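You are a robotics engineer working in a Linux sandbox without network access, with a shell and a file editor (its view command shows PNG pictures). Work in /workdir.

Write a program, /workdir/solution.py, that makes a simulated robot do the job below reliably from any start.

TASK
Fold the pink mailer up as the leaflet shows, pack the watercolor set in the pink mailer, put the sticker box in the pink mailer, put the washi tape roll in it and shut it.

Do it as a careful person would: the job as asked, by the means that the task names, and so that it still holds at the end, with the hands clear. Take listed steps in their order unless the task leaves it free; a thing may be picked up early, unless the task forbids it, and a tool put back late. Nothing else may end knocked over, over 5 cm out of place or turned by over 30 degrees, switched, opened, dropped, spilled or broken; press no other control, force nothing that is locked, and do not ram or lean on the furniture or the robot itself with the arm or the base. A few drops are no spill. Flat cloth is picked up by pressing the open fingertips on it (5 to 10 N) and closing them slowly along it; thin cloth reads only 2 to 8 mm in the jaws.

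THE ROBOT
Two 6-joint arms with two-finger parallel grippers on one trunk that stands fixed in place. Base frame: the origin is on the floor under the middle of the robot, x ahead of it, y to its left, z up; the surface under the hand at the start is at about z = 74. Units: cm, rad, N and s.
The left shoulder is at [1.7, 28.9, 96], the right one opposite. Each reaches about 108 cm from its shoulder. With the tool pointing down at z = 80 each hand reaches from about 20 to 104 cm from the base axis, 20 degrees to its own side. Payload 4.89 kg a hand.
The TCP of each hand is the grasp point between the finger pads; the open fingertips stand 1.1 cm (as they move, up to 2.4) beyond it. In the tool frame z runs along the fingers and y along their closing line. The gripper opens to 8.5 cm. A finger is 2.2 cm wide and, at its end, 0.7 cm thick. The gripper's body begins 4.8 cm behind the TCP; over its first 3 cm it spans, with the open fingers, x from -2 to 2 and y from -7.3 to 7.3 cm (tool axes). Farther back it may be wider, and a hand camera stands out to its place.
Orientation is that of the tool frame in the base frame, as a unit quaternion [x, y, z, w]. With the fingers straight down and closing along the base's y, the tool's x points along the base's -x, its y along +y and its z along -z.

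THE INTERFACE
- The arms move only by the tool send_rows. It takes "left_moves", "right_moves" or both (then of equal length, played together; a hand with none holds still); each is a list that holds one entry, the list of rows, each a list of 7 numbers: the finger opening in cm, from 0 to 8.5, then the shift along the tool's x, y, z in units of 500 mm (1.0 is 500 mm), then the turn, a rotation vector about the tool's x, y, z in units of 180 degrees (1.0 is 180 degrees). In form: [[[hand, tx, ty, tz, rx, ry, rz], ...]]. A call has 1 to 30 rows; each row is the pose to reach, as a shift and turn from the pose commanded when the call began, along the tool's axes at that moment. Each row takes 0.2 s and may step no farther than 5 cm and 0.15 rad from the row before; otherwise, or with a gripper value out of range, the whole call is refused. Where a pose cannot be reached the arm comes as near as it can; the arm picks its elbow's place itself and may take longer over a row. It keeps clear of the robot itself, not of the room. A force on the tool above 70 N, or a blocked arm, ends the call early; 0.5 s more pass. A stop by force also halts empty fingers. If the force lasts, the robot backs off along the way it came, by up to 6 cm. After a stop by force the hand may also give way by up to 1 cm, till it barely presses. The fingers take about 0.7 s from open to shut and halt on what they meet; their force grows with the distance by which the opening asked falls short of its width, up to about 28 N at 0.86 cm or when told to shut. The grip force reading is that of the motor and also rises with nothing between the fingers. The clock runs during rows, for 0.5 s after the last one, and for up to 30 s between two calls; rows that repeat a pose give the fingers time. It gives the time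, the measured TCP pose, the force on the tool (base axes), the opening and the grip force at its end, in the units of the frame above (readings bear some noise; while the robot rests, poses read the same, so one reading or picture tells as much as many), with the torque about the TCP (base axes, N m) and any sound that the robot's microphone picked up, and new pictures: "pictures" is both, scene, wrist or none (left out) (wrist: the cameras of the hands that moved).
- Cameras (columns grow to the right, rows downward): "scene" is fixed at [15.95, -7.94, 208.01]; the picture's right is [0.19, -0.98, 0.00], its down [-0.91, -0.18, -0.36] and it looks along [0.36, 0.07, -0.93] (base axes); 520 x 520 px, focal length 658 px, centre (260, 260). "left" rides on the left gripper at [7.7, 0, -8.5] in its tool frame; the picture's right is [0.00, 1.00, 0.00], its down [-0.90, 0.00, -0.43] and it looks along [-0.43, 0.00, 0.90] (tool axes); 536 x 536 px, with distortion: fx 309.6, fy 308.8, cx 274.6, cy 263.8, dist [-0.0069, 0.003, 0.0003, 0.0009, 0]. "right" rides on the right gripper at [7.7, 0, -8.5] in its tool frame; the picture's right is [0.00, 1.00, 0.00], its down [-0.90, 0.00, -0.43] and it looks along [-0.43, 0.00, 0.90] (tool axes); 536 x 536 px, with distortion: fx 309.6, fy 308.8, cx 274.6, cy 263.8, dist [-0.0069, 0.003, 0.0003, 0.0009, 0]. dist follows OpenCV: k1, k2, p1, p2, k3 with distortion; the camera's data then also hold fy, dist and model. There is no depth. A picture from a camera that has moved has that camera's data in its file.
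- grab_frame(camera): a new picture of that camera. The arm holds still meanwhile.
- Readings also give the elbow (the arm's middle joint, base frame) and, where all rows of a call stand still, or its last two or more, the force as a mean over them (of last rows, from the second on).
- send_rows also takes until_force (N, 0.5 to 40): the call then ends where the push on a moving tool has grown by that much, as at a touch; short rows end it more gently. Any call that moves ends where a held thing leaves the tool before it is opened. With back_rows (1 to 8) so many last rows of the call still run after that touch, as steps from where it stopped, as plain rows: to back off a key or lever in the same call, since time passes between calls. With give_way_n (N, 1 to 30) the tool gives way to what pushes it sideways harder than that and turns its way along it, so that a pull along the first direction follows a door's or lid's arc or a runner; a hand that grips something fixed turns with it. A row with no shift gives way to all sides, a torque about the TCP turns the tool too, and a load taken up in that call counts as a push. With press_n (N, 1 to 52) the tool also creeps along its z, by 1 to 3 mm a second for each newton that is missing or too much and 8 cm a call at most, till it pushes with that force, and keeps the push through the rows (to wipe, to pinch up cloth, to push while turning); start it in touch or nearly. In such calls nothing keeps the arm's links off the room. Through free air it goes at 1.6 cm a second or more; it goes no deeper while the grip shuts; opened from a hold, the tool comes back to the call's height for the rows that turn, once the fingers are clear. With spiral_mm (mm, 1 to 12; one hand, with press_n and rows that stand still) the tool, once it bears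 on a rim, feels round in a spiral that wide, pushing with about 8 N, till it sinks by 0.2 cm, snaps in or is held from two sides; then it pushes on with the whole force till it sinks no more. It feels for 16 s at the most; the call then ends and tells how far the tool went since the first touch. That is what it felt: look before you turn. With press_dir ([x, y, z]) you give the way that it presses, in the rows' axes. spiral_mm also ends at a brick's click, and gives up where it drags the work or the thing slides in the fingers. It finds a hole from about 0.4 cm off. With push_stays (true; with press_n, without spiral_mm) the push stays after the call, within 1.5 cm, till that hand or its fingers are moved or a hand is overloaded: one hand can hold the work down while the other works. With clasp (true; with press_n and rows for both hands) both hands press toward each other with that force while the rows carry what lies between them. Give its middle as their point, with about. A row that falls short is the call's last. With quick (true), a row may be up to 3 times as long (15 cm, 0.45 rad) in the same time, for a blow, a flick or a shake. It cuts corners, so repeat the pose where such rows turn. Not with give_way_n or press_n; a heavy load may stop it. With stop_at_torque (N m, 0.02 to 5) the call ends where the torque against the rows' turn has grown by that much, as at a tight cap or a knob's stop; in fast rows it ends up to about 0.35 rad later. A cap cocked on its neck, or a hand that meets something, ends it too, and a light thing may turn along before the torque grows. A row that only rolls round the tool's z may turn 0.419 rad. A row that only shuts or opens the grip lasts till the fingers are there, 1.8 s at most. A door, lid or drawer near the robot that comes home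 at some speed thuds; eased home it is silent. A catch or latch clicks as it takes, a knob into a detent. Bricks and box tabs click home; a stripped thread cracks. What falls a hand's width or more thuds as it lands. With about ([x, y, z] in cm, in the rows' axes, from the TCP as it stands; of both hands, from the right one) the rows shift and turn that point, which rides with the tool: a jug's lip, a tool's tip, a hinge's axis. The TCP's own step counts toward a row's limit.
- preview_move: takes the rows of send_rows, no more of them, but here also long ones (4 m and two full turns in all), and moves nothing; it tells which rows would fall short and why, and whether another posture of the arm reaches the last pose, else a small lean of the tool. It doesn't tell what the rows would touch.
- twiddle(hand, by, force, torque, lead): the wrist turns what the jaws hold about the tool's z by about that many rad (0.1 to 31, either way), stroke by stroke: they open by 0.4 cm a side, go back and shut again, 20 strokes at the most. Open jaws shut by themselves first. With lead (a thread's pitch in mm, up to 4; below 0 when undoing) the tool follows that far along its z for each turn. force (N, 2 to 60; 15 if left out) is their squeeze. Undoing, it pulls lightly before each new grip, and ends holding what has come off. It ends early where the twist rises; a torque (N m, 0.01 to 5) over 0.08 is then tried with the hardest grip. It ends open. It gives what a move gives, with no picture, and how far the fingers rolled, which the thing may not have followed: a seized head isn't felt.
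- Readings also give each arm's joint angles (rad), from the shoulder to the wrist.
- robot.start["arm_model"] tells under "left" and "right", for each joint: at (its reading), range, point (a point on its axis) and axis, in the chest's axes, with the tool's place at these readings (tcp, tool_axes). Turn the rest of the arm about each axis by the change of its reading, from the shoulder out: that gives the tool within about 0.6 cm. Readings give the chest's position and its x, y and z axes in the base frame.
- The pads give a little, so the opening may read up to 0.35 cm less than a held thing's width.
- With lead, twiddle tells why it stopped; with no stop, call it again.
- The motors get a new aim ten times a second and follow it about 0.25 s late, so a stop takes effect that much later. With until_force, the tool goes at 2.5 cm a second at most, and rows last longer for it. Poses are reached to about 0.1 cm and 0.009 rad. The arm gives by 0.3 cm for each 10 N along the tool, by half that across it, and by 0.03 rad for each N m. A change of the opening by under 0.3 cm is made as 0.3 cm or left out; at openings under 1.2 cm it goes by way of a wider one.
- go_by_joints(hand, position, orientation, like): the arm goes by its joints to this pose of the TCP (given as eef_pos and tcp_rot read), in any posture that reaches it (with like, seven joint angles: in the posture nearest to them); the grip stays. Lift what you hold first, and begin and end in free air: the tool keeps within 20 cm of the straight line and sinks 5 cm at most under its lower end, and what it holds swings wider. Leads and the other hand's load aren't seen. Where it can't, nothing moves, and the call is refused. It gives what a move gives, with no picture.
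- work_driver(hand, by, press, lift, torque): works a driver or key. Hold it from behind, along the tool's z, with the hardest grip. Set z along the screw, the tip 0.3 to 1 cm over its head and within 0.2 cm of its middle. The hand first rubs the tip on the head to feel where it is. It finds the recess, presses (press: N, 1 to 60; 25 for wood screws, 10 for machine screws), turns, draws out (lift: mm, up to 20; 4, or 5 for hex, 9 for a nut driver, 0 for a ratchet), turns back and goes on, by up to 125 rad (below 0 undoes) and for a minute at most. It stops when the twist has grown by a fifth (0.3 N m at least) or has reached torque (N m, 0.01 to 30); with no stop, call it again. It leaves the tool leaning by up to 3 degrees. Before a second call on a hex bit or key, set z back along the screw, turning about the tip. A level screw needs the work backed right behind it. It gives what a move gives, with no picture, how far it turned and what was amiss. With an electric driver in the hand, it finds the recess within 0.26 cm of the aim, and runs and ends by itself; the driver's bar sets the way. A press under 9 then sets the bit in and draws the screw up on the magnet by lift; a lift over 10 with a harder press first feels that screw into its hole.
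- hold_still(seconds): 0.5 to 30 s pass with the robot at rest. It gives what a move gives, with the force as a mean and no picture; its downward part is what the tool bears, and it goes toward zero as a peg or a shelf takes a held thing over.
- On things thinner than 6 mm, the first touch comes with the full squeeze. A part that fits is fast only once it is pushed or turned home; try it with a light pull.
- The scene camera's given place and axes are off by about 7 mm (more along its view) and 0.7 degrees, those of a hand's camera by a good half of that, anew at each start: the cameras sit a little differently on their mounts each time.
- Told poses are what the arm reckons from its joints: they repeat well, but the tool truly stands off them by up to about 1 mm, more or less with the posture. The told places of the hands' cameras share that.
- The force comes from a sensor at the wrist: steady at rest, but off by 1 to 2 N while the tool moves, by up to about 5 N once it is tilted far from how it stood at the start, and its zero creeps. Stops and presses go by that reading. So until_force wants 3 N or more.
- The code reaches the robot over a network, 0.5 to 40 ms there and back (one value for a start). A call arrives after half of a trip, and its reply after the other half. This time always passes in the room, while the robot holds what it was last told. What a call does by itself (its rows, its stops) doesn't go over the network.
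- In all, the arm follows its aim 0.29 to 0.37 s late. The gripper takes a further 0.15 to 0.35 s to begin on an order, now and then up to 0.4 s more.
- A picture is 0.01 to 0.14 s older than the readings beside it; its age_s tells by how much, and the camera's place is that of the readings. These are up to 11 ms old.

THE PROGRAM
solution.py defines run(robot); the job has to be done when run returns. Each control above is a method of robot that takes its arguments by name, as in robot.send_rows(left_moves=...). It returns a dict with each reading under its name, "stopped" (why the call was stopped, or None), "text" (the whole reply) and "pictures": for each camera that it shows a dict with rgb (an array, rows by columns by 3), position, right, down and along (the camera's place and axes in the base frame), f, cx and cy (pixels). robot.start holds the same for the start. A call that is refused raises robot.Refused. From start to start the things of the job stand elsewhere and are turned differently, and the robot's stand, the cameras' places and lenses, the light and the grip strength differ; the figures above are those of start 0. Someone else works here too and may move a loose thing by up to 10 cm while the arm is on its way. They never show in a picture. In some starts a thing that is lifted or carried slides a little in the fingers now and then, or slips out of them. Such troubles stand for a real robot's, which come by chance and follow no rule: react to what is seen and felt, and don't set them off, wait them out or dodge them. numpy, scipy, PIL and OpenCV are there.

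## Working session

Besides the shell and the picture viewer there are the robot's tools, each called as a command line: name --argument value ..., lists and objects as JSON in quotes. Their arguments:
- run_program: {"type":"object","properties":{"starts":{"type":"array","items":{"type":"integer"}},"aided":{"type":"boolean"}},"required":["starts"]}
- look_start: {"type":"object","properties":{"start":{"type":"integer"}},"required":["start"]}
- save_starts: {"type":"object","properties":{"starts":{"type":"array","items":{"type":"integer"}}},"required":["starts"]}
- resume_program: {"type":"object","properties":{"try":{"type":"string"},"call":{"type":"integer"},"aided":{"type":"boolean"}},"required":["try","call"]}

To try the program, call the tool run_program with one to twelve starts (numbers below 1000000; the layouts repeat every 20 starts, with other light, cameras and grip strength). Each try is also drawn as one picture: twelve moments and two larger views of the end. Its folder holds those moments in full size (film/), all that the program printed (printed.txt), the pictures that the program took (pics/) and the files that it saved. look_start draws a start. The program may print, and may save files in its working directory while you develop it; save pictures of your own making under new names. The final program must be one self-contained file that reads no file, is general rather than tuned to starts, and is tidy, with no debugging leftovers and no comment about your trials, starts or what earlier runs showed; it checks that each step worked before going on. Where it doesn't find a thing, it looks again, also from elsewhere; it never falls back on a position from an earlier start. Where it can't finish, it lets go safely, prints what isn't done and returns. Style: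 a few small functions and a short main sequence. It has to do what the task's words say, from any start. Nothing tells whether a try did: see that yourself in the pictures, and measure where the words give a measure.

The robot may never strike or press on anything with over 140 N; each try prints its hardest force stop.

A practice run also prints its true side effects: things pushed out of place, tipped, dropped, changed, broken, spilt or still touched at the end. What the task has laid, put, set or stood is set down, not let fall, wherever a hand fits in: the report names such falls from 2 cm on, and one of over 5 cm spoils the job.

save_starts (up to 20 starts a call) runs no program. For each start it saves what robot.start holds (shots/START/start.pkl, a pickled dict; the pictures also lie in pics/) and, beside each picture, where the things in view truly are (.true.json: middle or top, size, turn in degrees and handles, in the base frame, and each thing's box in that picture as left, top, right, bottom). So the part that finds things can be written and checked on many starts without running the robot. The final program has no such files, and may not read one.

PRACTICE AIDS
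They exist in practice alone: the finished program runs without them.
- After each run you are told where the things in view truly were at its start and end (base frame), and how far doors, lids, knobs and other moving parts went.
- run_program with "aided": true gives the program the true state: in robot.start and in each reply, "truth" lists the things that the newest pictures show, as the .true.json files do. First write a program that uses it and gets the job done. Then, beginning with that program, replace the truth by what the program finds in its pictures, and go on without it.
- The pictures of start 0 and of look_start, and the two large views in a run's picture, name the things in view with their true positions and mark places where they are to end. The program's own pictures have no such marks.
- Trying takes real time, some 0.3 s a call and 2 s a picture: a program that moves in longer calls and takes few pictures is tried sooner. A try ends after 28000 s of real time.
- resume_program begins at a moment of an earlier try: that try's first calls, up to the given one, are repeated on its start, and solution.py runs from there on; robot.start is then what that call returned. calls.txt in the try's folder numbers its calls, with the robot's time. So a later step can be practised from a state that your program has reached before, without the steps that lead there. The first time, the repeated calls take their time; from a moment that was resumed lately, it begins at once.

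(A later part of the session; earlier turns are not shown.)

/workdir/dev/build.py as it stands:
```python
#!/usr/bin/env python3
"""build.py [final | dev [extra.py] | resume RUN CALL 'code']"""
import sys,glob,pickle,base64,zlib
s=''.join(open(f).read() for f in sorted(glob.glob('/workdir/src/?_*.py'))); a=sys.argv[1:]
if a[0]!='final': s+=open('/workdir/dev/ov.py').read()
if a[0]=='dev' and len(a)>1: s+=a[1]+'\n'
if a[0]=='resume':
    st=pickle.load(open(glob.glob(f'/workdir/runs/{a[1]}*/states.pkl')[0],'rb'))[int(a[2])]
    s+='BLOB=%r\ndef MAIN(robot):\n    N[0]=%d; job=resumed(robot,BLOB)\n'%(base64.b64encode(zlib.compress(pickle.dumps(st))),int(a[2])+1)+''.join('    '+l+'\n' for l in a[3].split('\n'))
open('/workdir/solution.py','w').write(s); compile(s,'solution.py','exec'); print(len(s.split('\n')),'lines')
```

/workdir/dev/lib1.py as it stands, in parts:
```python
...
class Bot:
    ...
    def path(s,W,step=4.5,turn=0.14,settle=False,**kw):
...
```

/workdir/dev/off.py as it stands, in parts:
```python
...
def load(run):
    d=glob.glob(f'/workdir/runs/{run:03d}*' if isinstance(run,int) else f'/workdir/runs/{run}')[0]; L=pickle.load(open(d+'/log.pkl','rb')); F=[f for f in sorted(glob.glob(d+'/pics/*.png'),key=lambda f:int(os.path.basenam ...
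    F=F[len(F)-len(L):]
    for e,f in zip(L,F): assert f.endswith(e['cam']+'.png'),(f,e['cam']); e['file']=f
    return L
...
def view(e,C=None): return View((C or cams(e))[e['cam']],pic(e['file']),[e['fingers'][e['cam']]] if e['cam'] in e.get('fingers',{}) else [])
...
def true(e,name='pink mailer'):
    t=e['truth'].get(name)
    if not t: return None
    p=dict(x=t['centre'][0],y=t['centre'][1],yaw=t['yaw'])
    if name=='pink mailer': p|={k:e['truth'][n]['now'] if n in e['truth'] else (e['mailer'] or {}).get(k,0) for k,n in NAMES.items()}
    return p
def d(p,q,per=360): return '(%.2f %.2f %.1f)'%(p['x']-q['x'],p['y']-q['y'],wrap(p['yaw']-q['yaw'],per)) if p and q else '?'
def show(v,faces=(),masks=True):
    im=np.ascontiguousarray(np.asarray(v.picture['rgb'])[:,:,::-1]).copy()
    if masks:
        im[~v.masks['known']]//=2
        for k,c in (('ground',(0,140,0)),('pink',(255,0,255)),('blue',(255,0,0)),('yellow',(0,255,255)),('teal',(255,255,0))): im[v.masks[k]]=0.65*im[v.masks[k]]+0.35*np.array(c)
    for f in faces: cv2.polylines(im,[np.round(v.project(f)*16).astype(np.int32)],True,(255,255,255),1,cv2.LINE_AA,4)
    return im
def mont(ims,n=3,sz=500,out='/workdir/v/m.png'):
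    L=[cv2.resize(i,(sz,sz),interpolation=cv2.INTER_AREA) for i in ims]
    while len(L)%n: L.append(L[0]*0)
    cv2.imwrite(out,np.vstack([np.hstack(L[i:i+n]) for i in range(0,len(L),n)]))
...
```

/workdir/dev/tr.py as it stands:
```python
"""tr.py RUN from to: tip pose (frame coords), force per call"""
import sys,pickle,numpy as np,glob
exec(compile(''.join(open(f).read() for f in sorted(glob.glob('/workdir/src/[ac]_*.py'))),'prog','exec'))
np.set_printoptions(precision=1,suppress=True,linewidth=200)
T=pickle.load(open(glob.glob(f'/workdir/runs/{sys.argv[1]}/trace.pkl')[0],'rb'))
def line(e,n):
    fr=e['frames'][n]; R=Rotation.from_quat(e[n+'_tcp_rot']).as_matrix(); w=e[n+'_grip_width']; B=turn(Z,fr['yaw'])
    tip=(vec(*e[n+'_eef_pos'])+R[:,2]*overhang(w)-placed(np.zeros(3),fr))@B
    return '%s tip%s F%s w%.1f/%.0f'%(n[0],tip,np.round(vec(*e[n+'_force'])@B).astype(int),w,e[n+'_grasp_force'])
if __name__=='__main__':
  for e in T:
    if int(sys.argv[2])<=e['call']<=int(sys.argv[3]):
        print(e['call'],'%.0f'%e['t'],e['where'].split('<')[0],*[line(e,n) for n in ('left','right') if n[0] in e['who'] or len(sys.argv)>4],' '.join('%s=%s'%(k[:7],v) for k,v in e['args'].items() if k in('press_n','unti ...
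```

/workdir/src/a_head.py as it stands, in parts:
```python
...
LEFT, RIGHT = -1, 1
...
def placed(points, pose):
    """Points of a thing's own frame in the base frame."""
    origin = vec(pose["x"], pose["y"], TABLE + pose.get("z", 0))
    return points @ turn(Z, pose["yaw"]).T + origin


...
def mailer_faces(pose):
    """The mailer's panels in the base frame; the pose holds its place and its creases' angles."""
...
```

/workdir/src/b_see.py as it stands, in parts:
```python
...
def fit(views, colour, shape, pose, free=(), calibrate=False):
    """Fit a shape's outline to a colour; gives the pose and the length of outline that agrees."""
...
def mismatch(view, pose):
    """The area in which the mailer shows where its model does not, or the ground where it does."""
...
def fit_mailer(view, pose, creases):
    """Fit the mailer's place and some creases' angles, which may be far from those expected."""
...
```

```bash
cd /workdir/dev; cat ../runs/039_start55/printed.txt | cut -c1-200; head -8 ../runs/039_start55/full.txt; python3 tr.py 039_start55 17 100 both | grep -E "stroke|slide|back_off" | cut -c1-170 | head -60
```

```text
 16 survey edge 39.70 (-0.02 0.04 0.1) (0.09 -0.09 -0.2) (0.31 -0.32 -1.0) (0.08 -0.27 0.0)
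    goal y 0 ['water']
   stop stopped in row 2 (right hand): the force on the tool passed its limit at 70 N (the readings are from after the call 46 stroke<slide_to_edge
trouble: stopped in row 2 (right hand): the force on the tool passed its limit at 70 N (the readings are from after the stop); the commanded pose is now the measured one
    goal y 0 []
   stop stopped in row 2 (right hand): the force on the tool passed its limit at 70 N (the readings are from after the call 65 stroke<slide_to_edge
trouble: stopped in row 2 (right hand): the force on the tool passed its limit at 70 N (the readings are from after the stop); the commanded pose is now the measured one
    goal y 0 []
    packed water [-0.1  3.   1.1] yaw 0 tilt 0
    packed stick [ 3.8 -1.8  1.1] yaw 1 tilt 0
trouble: the washi tape roll is not in the hand
    packed water [-0.1  3.   1.1] yaw 0 tilt 0
    packed stick [ 3.8 -1.8  1.1] yaw 0 tilt 0
    packed washi [-3.5 -1.8  1.1] yaw 16 tilt 0
final lid=91
end t800 calls 400 real 3661 14:58
19 t36 slide [61.8 -9.4 61] 
40 t64 slide [61.8 -9.4 61] 
56 t87 fold_ [61.8 -9.4 61] 
59 t93 slide [61.7 -9.4 61] 
75 t115 fold_ [61.8 -9.4 61] 
78 t121 slide [61.8 -9.4 61] 
90 t140 slide [57.4 -7.9 15] 
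102 t161 slide [56.3 -6.2 1] 
41 67 stroke l tip[-13.5 -13.4  14.1] F[0 0 0] w0.0/29 r tip[ 13.5 -13.3  14. ] F[-1  0  0] w0.0/29  
44 69 stroke l tip[-13.4 -13.3   0.5] F[0 0 0] w0.0/29 r tip[ 13.6 -13.3   0.5] F[-1  0  1] w0.0/29  
45 70 stroke l tip[-13.4 -13.3  -0. ] F[ 1 -1  5] w0.0/28 r tip[ 13.5 -13.3  -0. ] F[0 0 6] w0.0/29 press_n=4 
46 72 stroke l tip[-11.9 -13.   -0. ] F[0 0 1] w0.0/29 r tip[ 11.9 -13.   -0.1] F[-1  0  1] w0.0/29 press_n=4 stopped in row 2 (right hand): the force on the tool passed 
47 72 back_off l tip[-11.9 -13.   -0. ] F[0 0 0] w0.0/29 r tip[ 11.9 -13.   -0.1] F[-1  0  0] w0.0/30  
48 74 back_off l tip[-11.9 -13.    6. ] F[0 0 0] w0.0/28 r tip[ 11.9 -13.   -0. ] F[-1  0  0] w0.0/29  
49 76 back_off l tip[-11.8 -12.9  24. ] F[0 0 0] w0.0/29 r tip[ 11.9 -13.   -0. ] F[-1  0  0] w0.0/29  
50 76 back_off l tip[-11.8 -12.9  24. ] F[0 0 0] w0.0/30 r tip[ 11.9 -13.   -0.1] F[0 0 0] w0.0/29  
51 78 back_off l tip[-11.8 -12.9  24. ] F[0 0 0] w0.0/29 r tip[ 11.9 -13.    6. ] F[-1  0  0] w0.0/29  
52 80 back_off l tip[-11.8 -12.9  24. ] F[1 0 0] w0.0/29 r tip[ 12. -13.  24.] F[-1  0  1] w0.0/28  
60 95 stroke l tip[-13.5 -13.4  14. ] F[0 0 0] w0.0/29 r tip[ 13.5 -13.4  14.2] F[0 0 0] w0.0/29  
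63 97 stroke l tip[-13.4 -13.3   0.5] F[0 0 0] w0.0/29 r tip[ 13.4 -13.3   0.6] F[-1  0  0] w0.0/30  
64 98 stroke l tip[-13.5 -13.3  -0. ] F[ 0 -1  5] w0.0/28 r tip[ 13.4 -13.4  -0. ] F[ 1 -1  6] w0.0/30 press_n=4 
65 100 stroke l tip[-12.1 -13.   -0. ] F[1 0 0] w0.0/28 r tip[ 12.2 -13.1  -0. ] F[-1  0  1] w0.0/29 press_n=4 stopped in row 2 (right hand): the force on the tool passed
66 100 back_off l tip[-12.1 -13.   -0. ] F[0 0 0] w0.0/29 r tip[ 12.2 -13.1  -0. ] F[ 0 -1  0] w0.0/28  
67 102 back_off l tip[-12.1 -13.    6. ] F[0 0 0] w0.0/29 r tip[ 12.2 -13.1  -0. ] F[-1  0  0] w0.0/29  
68 103 back_off l tip[-12.  -13.1  24. ] F[0 0 0] w0.0/29 r tip[ 12.2 -13.1  -0. ] F[-1  0  0] w0.0/29  
69 104 back_off l tip[-12. -13.  24.] F[0 0 0] w0.0/29 r tip[ 12.2 -13.1  -0. ] F[-1  0  0] w0.0/29  
70 106 back_off l tip[-12. -13.  24.] F[0 0 0] w0.0/29 r tip[ 12.2 -13.1   6. ] F[-1  0  0] w0.0/29  
71 108 back_off l tip[-12. -13.  24.] F[0 0 0] w0.0/29 r tip[ 12.2 -13.1  24. ] F[0 0 0] w0.0/29  
79 123 stroke l tip[-13.5 -13.3  14. ] F[0 0 0] w0.0/29 r tip[ 13.6 -13.3  13.8] F[-1  0  0] w0.0/28  
82 125 stroke l tip[-13.5 -13.3   0.5] F[0 0 0] w0.0/29 r tip[ 13.5 -13.4   0.5] F[-1  0  0] w0.0/28  
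83 126 stroke l tip[-13.5 -13.3  -0. ] F[ 0 -1  5] w0.0/30 r tip[ 13.4 -13.4  -0. ] F[-3  1  5] w0.0/29 press_n=4 
84 127 stroke l tip[-11.8 -12.9  -0. ] F[-3 -1  4] w0.0/29 r tip[ 11.8 -13.   -0. ] F[2 0 4] w0.0/29 press_n=4 
85 130 stroke l tip[-11.6 -12.9  -0. ] F[ 1 -1  2] w0.0/29 r tip[ 11.6 -13.    0.3] F[0 1 4] w0.0/26 press_n=4 
86 132 stroke l tip[-13.5 -13.3  13.9] F[ 0  0 -1] w0.0/30 r tip[ 13.5 -13.2  13.9] F[0 0 0] w0.0/29  
91 144 stroke l tip[-13.5 -13.3  14.1] F[0 0 0] w0.0/29 r tip[ 13.3 -13.4  14.1] F[0 0 0] w0.0/29  
94 145 stroke l tip[-13.5 -13.3   0.6] F[0 0 0] w0.0/29 r tip[ 13.5 -13.3   0.5] F[-1 -1  0] w0.0/29  
95 147 stroke l tip[-13.5 -13.2   0. ] F[ 1 -1  5] w0.0/30 r tip[ 13.5 -13.3  -0. ] F[1 0 6] w0.0/29 press_n=4 
96 148 stroke l tip[-11.7 -13.   -0. ] F[-2  0  2] w0.0/29 r tip[ 11.7 -13.   -0. ] F[ 0 -1  1] w0.0/29 press_n=4 
97 151 stroke l tip[-11.6 -13.   -0. ] F[ 3 -1  5] w0.0/29 r tip[ 11.8 -12.8  -0. ] F[2 3 6] w0.0/29 press_n=4 
98 152 stroke l tip[-13.5 -13.3  13.9] F[ 0  0 -1] w0.0/29 r tip[ 13.4 -13.2  13.9] F[-1  0  0] w0.0/29  
```

```bash
cd /workdir/dev; python3 - <<'E'
exec(open('off.py').read())
L=load('039_start55')
E=[e for e in L if e['call'] in (42,43)]
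ims=[]
for e in E:
    v=view(e); m=e['mailer']
    F=[placed(np.array([[s*x+dx,y+dy,0] for dx,dy in((-.7,-1.1),(.7,-1.1),(.7,1.1),(-.7,1.1))]),m) for s in(-1,1) for x,y in((13.5,13.3),(11.7,12.95))]
    ims.append(show(v,F,False))
E=[e for e in L if e['where'].startswith('check_load')]
for e in E: print(e['call'],e['where'],e['cam'],d(e['frames'][e['cam']],true(e,'washi tape roll')),e['truth'].get('washi tape roll',{}).get('centre'))
mont(ims,2,600)
E
python3 tr.py 039_start55 270 330 | grep -E "pick|check|carry|bring|back_off|set_d" | cut -c1-150
```

```text
30 check_load<pick left (0.92 58.31 127.4) [56.0, -36.9, 74.8]
248 check_load<pick left (23.64 61.32 154.8) [56.0, -36.9, 74.8]
252 check_load<put_in left (0.61 36.46 153.2) [56.0, -36.9, 74.8]
273 check_load<pick right (18.54 2.46 124.2) [56.0, -36.9, 74.8]
277 check_load<put_in right (-4.20 35.92 153.3) [56.0, -36.9, 74.8]
303 check_load<pick right (6.24 -4.54 164.0) [49.7, -32.4, 74.8]
325 check_load<pick right (-0.03 0.01 164.0) [49.7, -32.5, 77.1]
329 check_load<put_in right (-0.16 -0.02 163.3) [52.1, 3.2, 82.8]
270 546 pick r tip[-0.  -0.   0.3] F[-1  1  0] w6.0/12  
271 547 pick r tip[-0.  -0.   0.4] F[-1  1 -1] w6.0/12  
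272 548 check_load r tip[-0.  -0.   0.3] F[-1  0  0] w6.0/12  
274 551 carry r tip[-0.   0.1  0.3] F[1 2 0] w6.0/12  
275 554 bring r tip[-0.   0.1  0.3] F[0 1 0] w6.0/12  
276 555 check_load r tip[-0.   0.1  0.3] F[0 2 0] w6.0/12  
280 562 set_down r tip[-0.1 -0.  -0.4] F[1 1 0] w6.0/13 until_f=3 stopped in row 7 (right hand): the force on the tool changed
281 563 set_down r tip[-0.1 -0.  -0.3] F[1 1 0] w6.5/0  
282 565 set_down r tip[-0.1 -0.   8.7] F[0 2 0] w6.5/0  
293 586 pick r tip[-0.   0.1 24. ] F[0 2 0] w6.2/0  
294 587 pick r tip[-0.  -0.9 16. ] F[0 1 0] w6.2/0  
296 589 pick r tip[ 0.1 -1.   6. ] F[0 1 0] w6.2/0  
298 590 pick r tip[-0.1  0.   3. ] F[0 1 0] w6.2/0  
299 591 pick r tip[-0.   0.   0.7] F[1 1 0] w6.2/0 until_f=5 
300 593 pick r tip[-0.   0.   0.3] F[1 1 0] w3.9/0  
301 594 pick r tip[-0.   0.   0.4] F[0 2 0] w3.9/0  
302 595 check_load r tip[-0.   0.   0.3] F[0 2 0] w3.9/0  
304 596 back_off l tip[-25.1  -0.7  24. ] F[0 0 0] w0.0/29  
305 597 back_off l tip[-25.1  -0.7  30. ] F[0 1 0] w0.0/28  
306 598 back_off l tip[-25.1  -0.7  29.9] F[0 1 0] w0.0/29  
307 599 back_off r tip[-0.   0.   0.3] F[0 1 1] w3.9/0  
308 600 back_off r tip[-0.   0.   6.4] F[-1  1  0] w3.9/0  
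309 602 back_off r tip[-0.1  0.  24. ] F[0 1 0] w3.9/0  
315 611 pick r tip[-0.  0. 24.] F[0 2 0] w6.2/0  
316 613 pick r tip[-0. -1. 16.] F[0 2 0] w6.2/0  
318 614 pick r tip[-0.1 -1.   6. ] F[0 1 0] w6.2/0  
320 615 pick r tip[-0.  0.  3.] F[0 2 0] w6.2/0  
321 617 pick r tip[0.  0.  0.7] F[0 1 0] w6.2/0 until_f=5 
322 619 pick r tip[0.  0.  0.4] F[0 1 1] w4.4/20  
323 620 pick r tip[0.  0.1 0.4] F[0 1 0] w4.4/22  
324 621 check_load r tip[0.  0.  0.4] F[-1  1 -1] w4.4/21  
326 623 carry r tip[-0.   0.1  0.4] F[0 2 0] w4.4/21  
327 626 bring r tip[-0.   0.2  0.4] F[0 2 0] w4.4/21  
328 628 check_load r tip[0.  0.2 0.4] F[0 2 0] w4.4/21  
```

View /workdir/v/m.png

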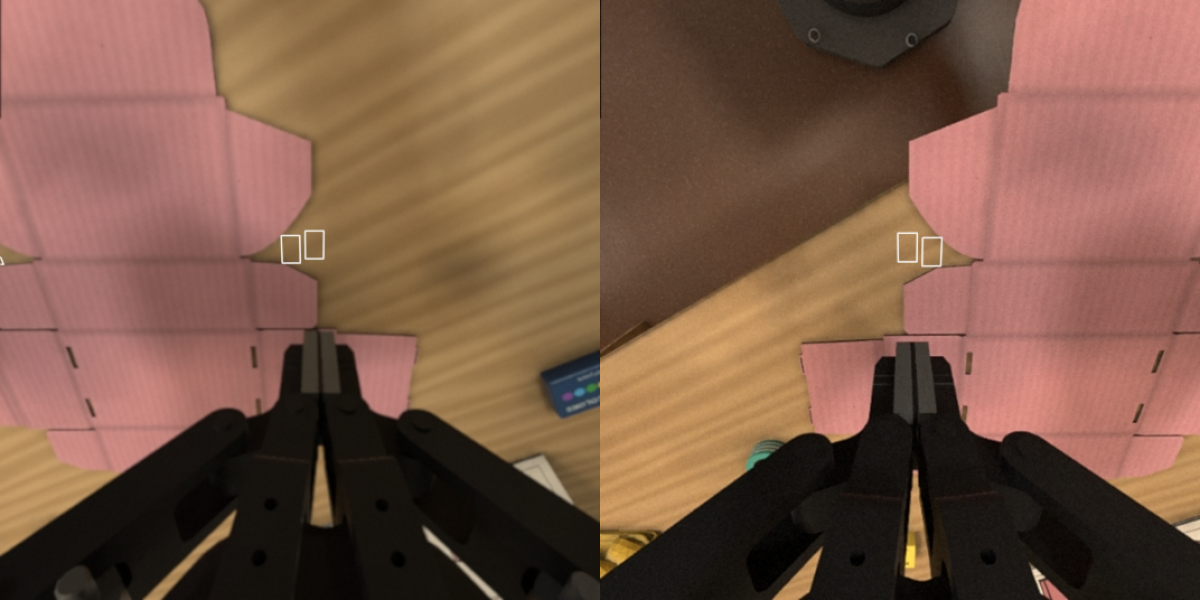

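```bash
cd /workdir/dev; python3 - <<'E'
exec(open('off.py').read())
ims=[]
for s in (42,45,49,54,55,57,58):
    L=load(f'039_start{s}')
    out=[]
    for e in L[-2:]:
        v=view(e); m=e['mailer']|{'lid':90,'flap':90}; t=true(e)
        for g in (90,80):
            p,a=fit([v],'pink',mailer_faces,m|{'lid':g},['lid'])
            out.append('%s lid %.1f/%.1f a%.0f mm%.0f'%(d(p,t),p['lid'],t['lid'],a,mismatch(v,p)))
        out.append('mm82=%.0f'%mismatch(v,fit([v],'pink',mailer_faces,m|{'lid':82})[0]))
        if s in (42,55,57): ims.append(show(v,mailer_faces(p),s!=42))
    print(s,*out,sep=' | ')
mont(ims,3,430)
E
for s in 42 45 49 54 55 57 58; do python3 tr.py 039_start$s 0 500 | grep "tuck_in.*press_n" | tail -1; done
```

```text
42 | (-0.02 -0.34 -0.2) lid 84.9/91.4 a72 mm5 | (-0.00 -0.37 -0.3) lid 77.9/91.4 a76 mm5 | mm82=5 | (-0.07 -0.26 -0.3) lid 89.6/91.4 a108 mm3 | (-0.07 -0.24 -0.3) lid 89.6/91.4 a109 mm3 | mm82=5
45 | (-0.13 -0.42 0.1) lid 85.7/91.5 a80 mm5 | (-0.11 -0.44 -0.0) lid 78.6/91.5 a82 mm5 | mm82=5 | (-0.07 -0.25 -0.2) lid 108.5/91.5 a112 mm3 | (-0.07 -0.26 -0.2) lid 82.6/91.5 a114 mm3 | mm82=3
49 | (-0.03 -0.23 0.4) lid 90.0/91.5 a70 mm4 | (-0.02 -0.25 0.3) lid 77.2/91.5 a73 mm4 | mm82=4 | (-0.04 -0.13 0.2) lid 89.5/91.5 a102 mm8 | (-0.05 -0.19 0.1) lid 81.5/91.5 a114 mm6 | mm82=6
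54 | (-0.09 -0.39 0.4) lid 87.3/91.4 a72 mm4 | (-0.10 -0.38 0.4) lid 75.2/91.4 a76 mm4 | mm82=4 | (-0.10 -0.13 -0.1) lid 88.7/91.4 a108 mm6 | (-0.11 -0.18 -0.1) lid 83.3/91.4 a112 mm5 | mm82=5
55 | (-0.07 -0.32 -0.2) lid 87.0/91.4 a80 mm5 | (-0.08 -0.31 -0.2) lid 87.1/91.4 a80 mm5 | mm82=5 | (-0.07 -0.23 -0.5) lid 88.9/91.4 a120 mm3 | (-0.07 -0.24 -0.5) lid 88.9/91.4 a118 mm3 | mm82=4
57 | (-0.10 -0.13 1.1) lid 89.8/91.5 a80 mm5 | (-0.05 -0.16 0.8) lid 77.5/91.5 a80 mm5 | mm82=5 | (-0.03 -0.03 0.2) lid 89.5/91.5 a132 mm3 | (-0.03 -0.03 0.2) lid 89.5/91.5 a132 mm3 | mm82=4
58 | (-0.06 -0.10 -0.0) lid 87.4/91.5 a76 mm5 | (-0.04 -0.11 -0.2) lid 78.1/91.5 a80 mm5 | mm82=5 | (-0.02 0.08 -0.4) lid 89.6/91.5 a116 mm2 | (-0.02 0.08 -0.5) lid 89.6/91.5 a118 mm2 | mm82=4
314 692 tuck_in r tip[ 2.1 -3.9  6.3] F[ 1 -2 15] w0.0/31 press_n=15 
309 696 tuck_in r tip[ 2.  -3.8  6.4] F[ 2 -3 14] w0.0/15 press_n=15 
270 638 tuck_in r tip[ 2.1 -3.7  6.3] F[ 2 -4 14] w0.0/28 press_n=15 
330 738 tuck_in r tip[ 2.  -3.7  6.4] F[ 2 -3 16] w0.0/31 press_n=15 
388 778 tuck_in r tip[ 2.  -3.8  6.3] F[ 2  0 15] w0.0/26 press_n=15 
275 607 tuck_in r tip[ 1.9 -3.9  6.4] F[ 2 -2 14] w0.0/28 press_n=15 
280 616 tuck_in r tip[ 2.  -3.8  6.3] F[ 2 -3 15] w0.0/29 press_n=15 
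```

View /workdir/v/m.png

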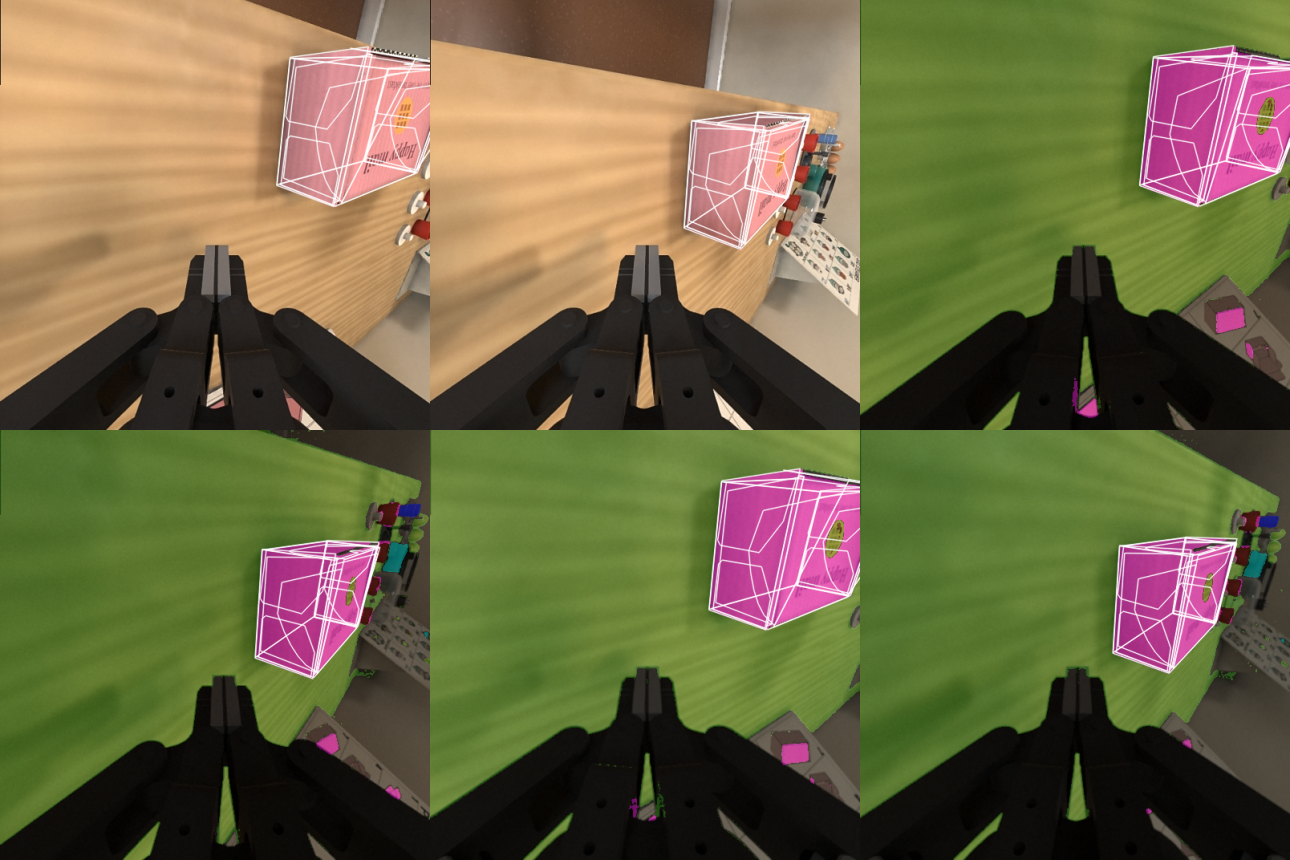

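```bash
cd /workdir/dev; ./build.py resume 039_start46 140 'h,g=job.hands[LEFT],job.hands[RIGHT]; h.opening=1.4
job.view()
def st(s):
    r=h.reply; print(s,h.pose()[0],"w%.2f/%.0f"%(r["left_grip_width"],r["left_grasp_force"]),np.round(r["left_force"]),"clicks",h.clicks,*["%s=%.1f"%(short(n),T[n]["now"]) for n in ("left outer wall","left wall top","left inner wall","back wall","front wall","left back ear","left front ear") if n in T])
h.go(()); st("start")
h.grip(0); st("pinch")
h.go((),(),()); st("wait")
h.press(25); st("press")
h.press(25,1.5); st("ease")
for k in range(2):
    if h.clicks<2:
        h.press(4); st("light")
        h.press(4,0); st("pinch")
        h.press(25); st("press")
        h.press(25,1.5); st("ease")
'
```

```text
1305 lines
```

resume_program --try "039_start46" --call 155 --aided true

```text
start 46: the program ran to its end; ended at 368 s after 7 calls; force stops 0; side effects: fm box is still touched; fm box left roll is still touched; picture: runs/040_start46/film.png
truly, at the start (base frame, cm): pink mailer middle [59.2, -10.8, 74.1], turned 134.0 degrees; watercolor set middle [70.1, 12.2, 74.8], turned 26.0 degrees; pink mailer inside top [58.9, -11.1, 74.3], turned 134.0 degrees; sticker box middle [80.5, -39.0, 74.8], turned -121.0 degrees; washi tape roll middle [49.5, -51.4, 74.8], turned -149.0 degrees; pink mailer right front ear middle [57.8, 3.2, 74.1], turned to -0.0 degrees (shut 90.0, open 0.0); pink mailer right wall top middle [48.3, 0.4, 74.1], turned to 0.0 degrees (shut 90.0, open 0.0); pink mailer right outer wall middle [50.8, -2.2, 74.1], turned to -0.0 degrees (shut 90.0, open 0.0); pink mailer right inner wall middle [45.8, 2.9, 74.1], turned to 0.0 degrees (shut 90.0, open 0.0); pink mailer tuck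 flap middle [40.6, -29.0, 74.1], turned to -0.0 degrees (shut 90.0, open 0.0); pink mailer front wall middle [65.6, -4.6, 74.1], turned to 0.0 degrees (shut 90.0, open 0.0); pink mailer left lid wing middle [53.6, -30.4, 74.1], turned to 0.0 degrees (shut 90.0, open 0.0); pink mailer right back ear middle [45.2, -9.1, 74.1], turned to 0.0 degrees (shut 90.0, open 0.0); pink mailer lid middle [46.6, -23.1, 74.1], turned to -0.0 degrees (shut 90.0, open 0.0); cup lid middle [56.2, 29.0, 75.1], turned 90.0 degrees; pink mailer back wall middle [52.8, -17.1, 74.1], turned to -0.0 degrees (shut 90.0, open 0.0)
truly, at the end (base frame, cm): pink mailer middle [42.2, 0.2, 74.1], turned -94.0 degrees; watercolor set middle [81.4, 17.9, 74.8], turned 90.0 degrees; pink mailer inside top [42.6, 0.2, 74.3], turned -94.0 degrees; sticker box middle [80.5, -39.0, 74.8], turned -121.0 degrees; washi tape roll middle [49.5, -51.4, 74.8], turned -149.0 degrees; pink mailer left outer wall middle [42.7, 9.0, 77.4], turned to 89.7 degrees (shut 90.0, open 0.0); pink mailer left inner wall middle [42.7, 8.4, 77.5], turned to 95.1 degrees (shut 90.0, open 0.0); pink mailer left back ear middle [46.2, 8.4, 77.5], turned to 89.5 degrees (shut 90.0, open 0.0); pink mailer left front ear middle [39.5, 8.9, 77.3], turned to 89.5 degrees (shut 90.0, open 0.0); pink mailer left wall top middle [42.7, 8.7, 80.7], turned to 85.3 degrees (shut 90.0, open 0.0); pink mailer right front ear middle [38.4, -7.9, 77.3], turned to 93.5 degrees (shut 90.0, open 0.0); pink mailer front wall middle [36.4, 0.6, 77.4], turned to 88.0 degrees (shut 90.0, open 0.0); pink mailer right back ear middle [45.1, -8.5, 77.5], turned to 91.0 degrees (shut 90.0, open 0.0); pink mailer back wall middle [48.2, -0.2, 77.4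], turned to 83.5 degrees (shut 90.0, open 0.0); pink mailer right outer wall middle [41.4, -11.9, 74.2], turned to 0.0 degrees (shut 90.0, open 0.0); pink mailer left lid wing middle [51.2, 9.7, 85.7], turned to 0.0 degrees (shut 90.0, open 0.0)
truly, parts that move: pink mailer right front ear turns from 90 (shut) to 0 (open) degrees: -0 at the start, -27.9 to 161.4 on the way, 93.5 at the end; pink mailer right wall top turns from 90 (shut) to 0 (open) degrees: 0 at the start, 0 to 0 on the way, -0 at the end; pink mailer right outer wall turns from 90 (shut) to 0 (open) degrees: -0 at the start, -0 to -0 on the way, 0 at the end; pink mailer right inner wall turns from 90 (shut) to 0 (open) degrees: 0 at the start, 0 to 0 on the way, 0 at the end; pink mailer tuck flap turns from 90 (shut) to 0 (open) degrees: -0 at the start, -0 to 1.1 on the way, 1.1 at the end; pink mailer front wall turns from 90 (shut) to 0 (open) degrees: 0 at the start, -0.8 to 146.9 on the way, 88 at the end; pink mailer left lid wing turns from 90 (shut) to 0 (open) degrees: 0 at the start, 0 to 0 on the way, 0 at the end; pink mailer right back ear turns from 90 (shut) to 0 (open) degrees: 0 at the start, -15.1 to 157.4 on the way, 91 at the end
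start [8.2 2.2 2.2] w1.51/3 [-4. -6.  4.] clicks 0 low=89.5 lwt=71.8 liw=102.1 bw=82.9 fw=87.5 lbe=89.4 lfe=89.5
pinch [8.2 2.2 2.1] w1.01/20 [-4.  2.  5.] clicks 0 low=90.3 lwt=69.9 liw=110.1 bw=82.9 fw=86.8 lbe=89.9 lfe=89.9
wait [8.2 2.2 2.1] w1.01/20 [-4.  2.  4.] clicks 0 low=90.3 lwt=70.1 liw=109.9 bw=82.9 fw=86.8 lbe=89.9 lfe=89.9
press [8.4 2.2 2.1] w1.03/20 [-4.  3. 24.] clicks 0 low=90.3 lwt=75.0 liw=105.2 bw=82.9 fw=86.8 lbe=89.9 lfe=89.9
ease [8.4 2.2 1.1] w1.51/0 [-3. -0. 24.] clicks 2 low=89.7 lwt=85.3 liw=95.1 bw=83.5 fw=88.0 lbe=89.5 lfe=89.5
end t368 calls 147 real 96 17:15
```

```bash
cd /workdir
cd dev; python3 - <<'E'
exec(open('off.py').read())
import glob
runs=[os.path.basename(r) for r in sorted(glob.glob('/workdir/runs/03[89]_*'))]
for r in runs:
    L=load(r)
    E=[e for e in L if e['where'].startswith('see_mailer') and e['mailer'].get(('outer',LEFT)) and not e['mailer'].get(('outer',RIGHT))]
    if not E: continue
    e=E[0]; v=view(e); t=true(e); out=[]
    for ch,cre in (({'front':94,'back':89},[]),({'front':91,'back':87},[]),({'front':91,'back':87},['back','front'])):
        p,a=fit_mailer(v,e['mailer']|ch,[('outer',LEFT)]+cre)
        out.append('%s mm%.0f'%(d(p,t),mismatch(v,p))+(' b%.0f f%.0f'%(p['back'],p['front']) if cre else ''))
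    print(r[:3],r[9:],'b%.0f f%.0f'%(t['back'],t['front']),*out,sep=' | ')
E
```

```text
039 | 42 | b88 f94 | (0.31 0.10 -0.3) mm14 | (-0.02 -0.08 0.6) mm0 | (0.02 -0.06 0.5) mm0 b87 f91
039 | 43 | b87 f94 | (0.34 0.30 -1.0) mm20 | (0.01 0.14 -0.0) mm0 | (-0.01 0.12 0.0) mm0 b87 f90
039 | 45 | b90 f94 | (-0.14 -0.12 0.5) mm0 | (-0.27 -0.11 1.0) mm5 | (-0.01 -0.08 0.2) mm0 b90 f91
039 | 46 | b82 f94 | (0.75 0.37 -2.0) mm58 | (0.53 0.34 -1.2) mm23 | (-0.04 -0.07 0.4) mm0 b83 f92
039 | 48 | b82 f94 | (0.86 0.34 -2.5) mm85 | (0.70 0.39 -1.8) mm48 | (0.04 -0.00 0.2) mm0 b81 f90
039 | 49 | b88 f94 | (0.20 0.14 -1.4) mm15 | (-0.11 -0.02 -0.5) mm0 | (-0.09 -0.00 -0.6) mm0 b87 f91
039 | 51 | b88 f94 | (0.28 0.11 -0.5) mm17 | (-0.06 -0.05 0.4) mm0 | (-0.02 -0.04 0.3) mm0 b87 f91
039 | 54 | b88 f94 | (0.17 0.19 -0.8) mm13 | (-0.14 0.04 0.0) mm0 | (-0.03 0.09 -0.2) mm0 b88 f91
039 | 55 | b88 f94 | (0.26 0.11 -0.3) mm9 | (-0.05 -0.02 0.4) mm0 | (0.08 0.01 0.1) mm0 b88 f91
039 | 56 | b88 f94 | (0.35 0.09 -0.3) mm17 | (0.01 -0.07 0.6) mm0 | (0.08 -0.05 0.5) mm0 b87 f90
039 | 57 | b88 f94 | (0.27 0.16 -0.7) mm12 | (-0.04 -0.01 0.2) mm0 | (0.04 0.02 -0.0) mm0 b88 f91
039 | 58 | b88 f94 | (0.31 0.17 -0.6) mm12 | (-0.02 0.01 0.3) mm0 | (0.09 0.05 0.0) mm0 b88 f91
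```

```bash
cd /workdir/dev; python3 - <<'E'
exec(open('off.py').read())
import glob
runs=[os.path.basename(r) for r in sorted(glob.glob('/workdir/runs/039_*'))]
for r in runs:
    L=load(r)
    E=[e for e in L if e['where'].startswith('see_mailer') and e['mailer'].get(('outer',RIGHT))]
    if not E: continue
    e=E[0]; v=view(e); t=true(e); out=[]
    for ch,cre in (({'front':94,'back':89},[]),({'front':91,'back':87},['back','front'])):
        p,a=fit_mailer(v,e['mailer']|ch,[('outer',RIGHT)]+cre)
        out.append('%s mm%.0f'%(d(p,t),mismatch(v,p))+(' b%.0f f%.0f'%(p['back'],p['front']) if cre else ''))
    e=E[1]; v=view(e); t=true(e)
    for ch in ({'front':94,'back':89},{k:p[k] for k in('back','front')}):
        q,a=fit_mailer(v,e['mailer']|ch,['lid']); out.append('%s mm%.0f'%(d(q,t),mismatch(v,q)))
    print(r[9:],'b%.1f'%t['back'],*out,sep=' | ')
E
```

```text
42 | b89.2 | (0.05 0.01 -0.2) mm0 | (-0.01 0.04 -0.2) mm0 b88 f93 | (-0.03 -0.13 0.4) mm0 | (0.06 -0.12 0.3) mm0
45 | b90.7 | (-0.28 0.07 -0.0) mm0 | (-0.05 0.02 0.0) mm0 b90 f93 | (-0.14 -0.09 -0.1) mm0 | (-0.00 -0.08 -0.2) mm0
49 | b89.3 | (0.02 0.02 0.4) mm0 | (-0.03 0.07 0.3) mm0 b89 f93 | (-0.19 -0.02 -0.2) mm0 | (-0.10 -0.01 -0.2) mm0
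54 | b89.3 | (-0.03 0.03 -0.3) mm0 | (-0.05 0.03 -0.2) mm0 b89 f94 | (-0.01 -0.10 -0.5) mm0 | (-0.02 -0.10 -0.5) mm0
55 | b89.3 | (0.01 0.04 -0.1) mm0 | (0.07 0.03 -0.0) mm0 b89 f93 | (0.01 -0.07 0.2) mm0 | (0.06 -0.07 0.2) mm0
57 | b89.3 | (0.05 0.04 -0.4) mm0 | (-0.10 0.07 -0.4) mm0 b88 f94 | (0.01 0.04 -0.2) mm0 | (-0.05 0.03 -0.2) mm0
58 | b89.3 | (-0.01 0.11 -0.1) mm0 | (-0.32 0.14 -0.1) mm0 b88 f101 | (0.01 0.01 -0.4) mm0 | (-0.34 0.01 -0.4) mm0
```

```bash
cd /workdir/dev; python3 - <<'E'
exec(open('off.py').read())
import glob
runs=[os.path.basename(r) for r in sorted(glob.glob('/workdir/runs/039_*'))]
for r in runs:
    L=load(r); out=[]
    for side,front in ((LEFT,91),(RIGHT,93.5)):
        E=[e for e in L if e['where'].startswith('see_mailer') and e['mailer'].get(('outer',side))]
        if not E: continue
        e=E[0]; v=view(e); t=true(e)
        p,a=fit_mailer(v,e['mailer']|{'front':front,'back':88},[('outer',side),'back'])
        out.append('%s mm%.0f b%.1f/%.1f'%(d(p,t),mismatch(v,p),p['back'],t['back']))
    for e in L:
        if e['where']=='check_load<put_in':
            v=view(e); q,a=fit([v],'pink',mailer_faces,e['mailer']|{k:p[k] for k in('back','front')}); out.append('%s a%.0f mm%.0f'%(d(q,true(e)),a,mismatch(v,q)))
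    print(r[9:],*out,sep=' | ')
E
```

```text
42 | (0.00 -0.06 0.5) mm0 b87.2/87.7 | (-0.10 0.06 -0.2) mm0 b88.1/89.2 | (0.22 -0.06 0.3) a93 mm0 | (0.04 0.07 0.0) a84 mm0 | (0.04 0.08 -0.0) a77 mm2
43 | (-0.04 0.11 0.1) mm0 b86.7/87.3
45 | (-0.04 -0.08 0.3) mm0 b89.5/90.1 | (-0.15 0.04 -0.0) mm0 b89.7/90.8 | (-0.05 0.08 -0.2) a98 mm0 | (0.04 -0.00 0.1) a82 mm0 | (0.06 -0.00 -0.1) a82 mm1
46 | (-0.01 -0.07 0.3) mm0 b82.7/82.4
48 | (-0.00 -0.02 0.3) mm0 b81.2/82.4
49 | (-0.09 0.00 -0.6) mm0 b87.2/87.9 | (-0.11 0.08 0.3) mm0 b88.2/89.3 | (-0.02 0.08 -0.3) a97 mm0 | (0.14 -0.02 0.2) a83 mm0 | (0.14 0.01 0.3) a81 mm1
51 | (-0.06 -0.06 0.4) mm0 b87.1/87.8
54 | (-0.04 0.10 -0.3) mm0 b87.9/88.0 | (0.01 0.02 -0.2) mm0 b89.1/89.2 | (-0.02 0.02 -0.5) a94 mm0 | (-0.03 -0.02 -0.3) a84 mm0 | (0.01 -0.00 -0.4) a69 mm2
55 | (0.07 0.00 0.2) mm0 b88.0/87.9 | (0.07 0.03 -0.0) mm0 b89.3/89.1 | (0.03 0.01 0.3) a100 mm0 | (0.01 -0.02 0.3) a84 mm0 | (-0.01 -0.00 0.2) a77 mm0
56 | (0.03 -0.06 0.6) mm0 b87.1/87.5
57 | (0.04 0.03 -0.0) mm0 b87.6/88.0 | (-0.01 0.06 -0.4) mm0 b88.6/89.2 | (0.03 0.08 -0.1) a90 mm1 | (-0.06 0.11 -0.1) a82 mm0 | (-0.07 0.13 -0.3) a76 mm1
58 | (0.08 0.05 0.0) mm0 b87.7/87.8 | (-0.01 0.12 -0.1) mm0 b89.0/89.1 | (0.15 0.06 -0.3) a92 mm2 | (-0.03 0.09 0.5) a87 mm0 | (-0.02 0.11 0.4) a79 mm1
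```

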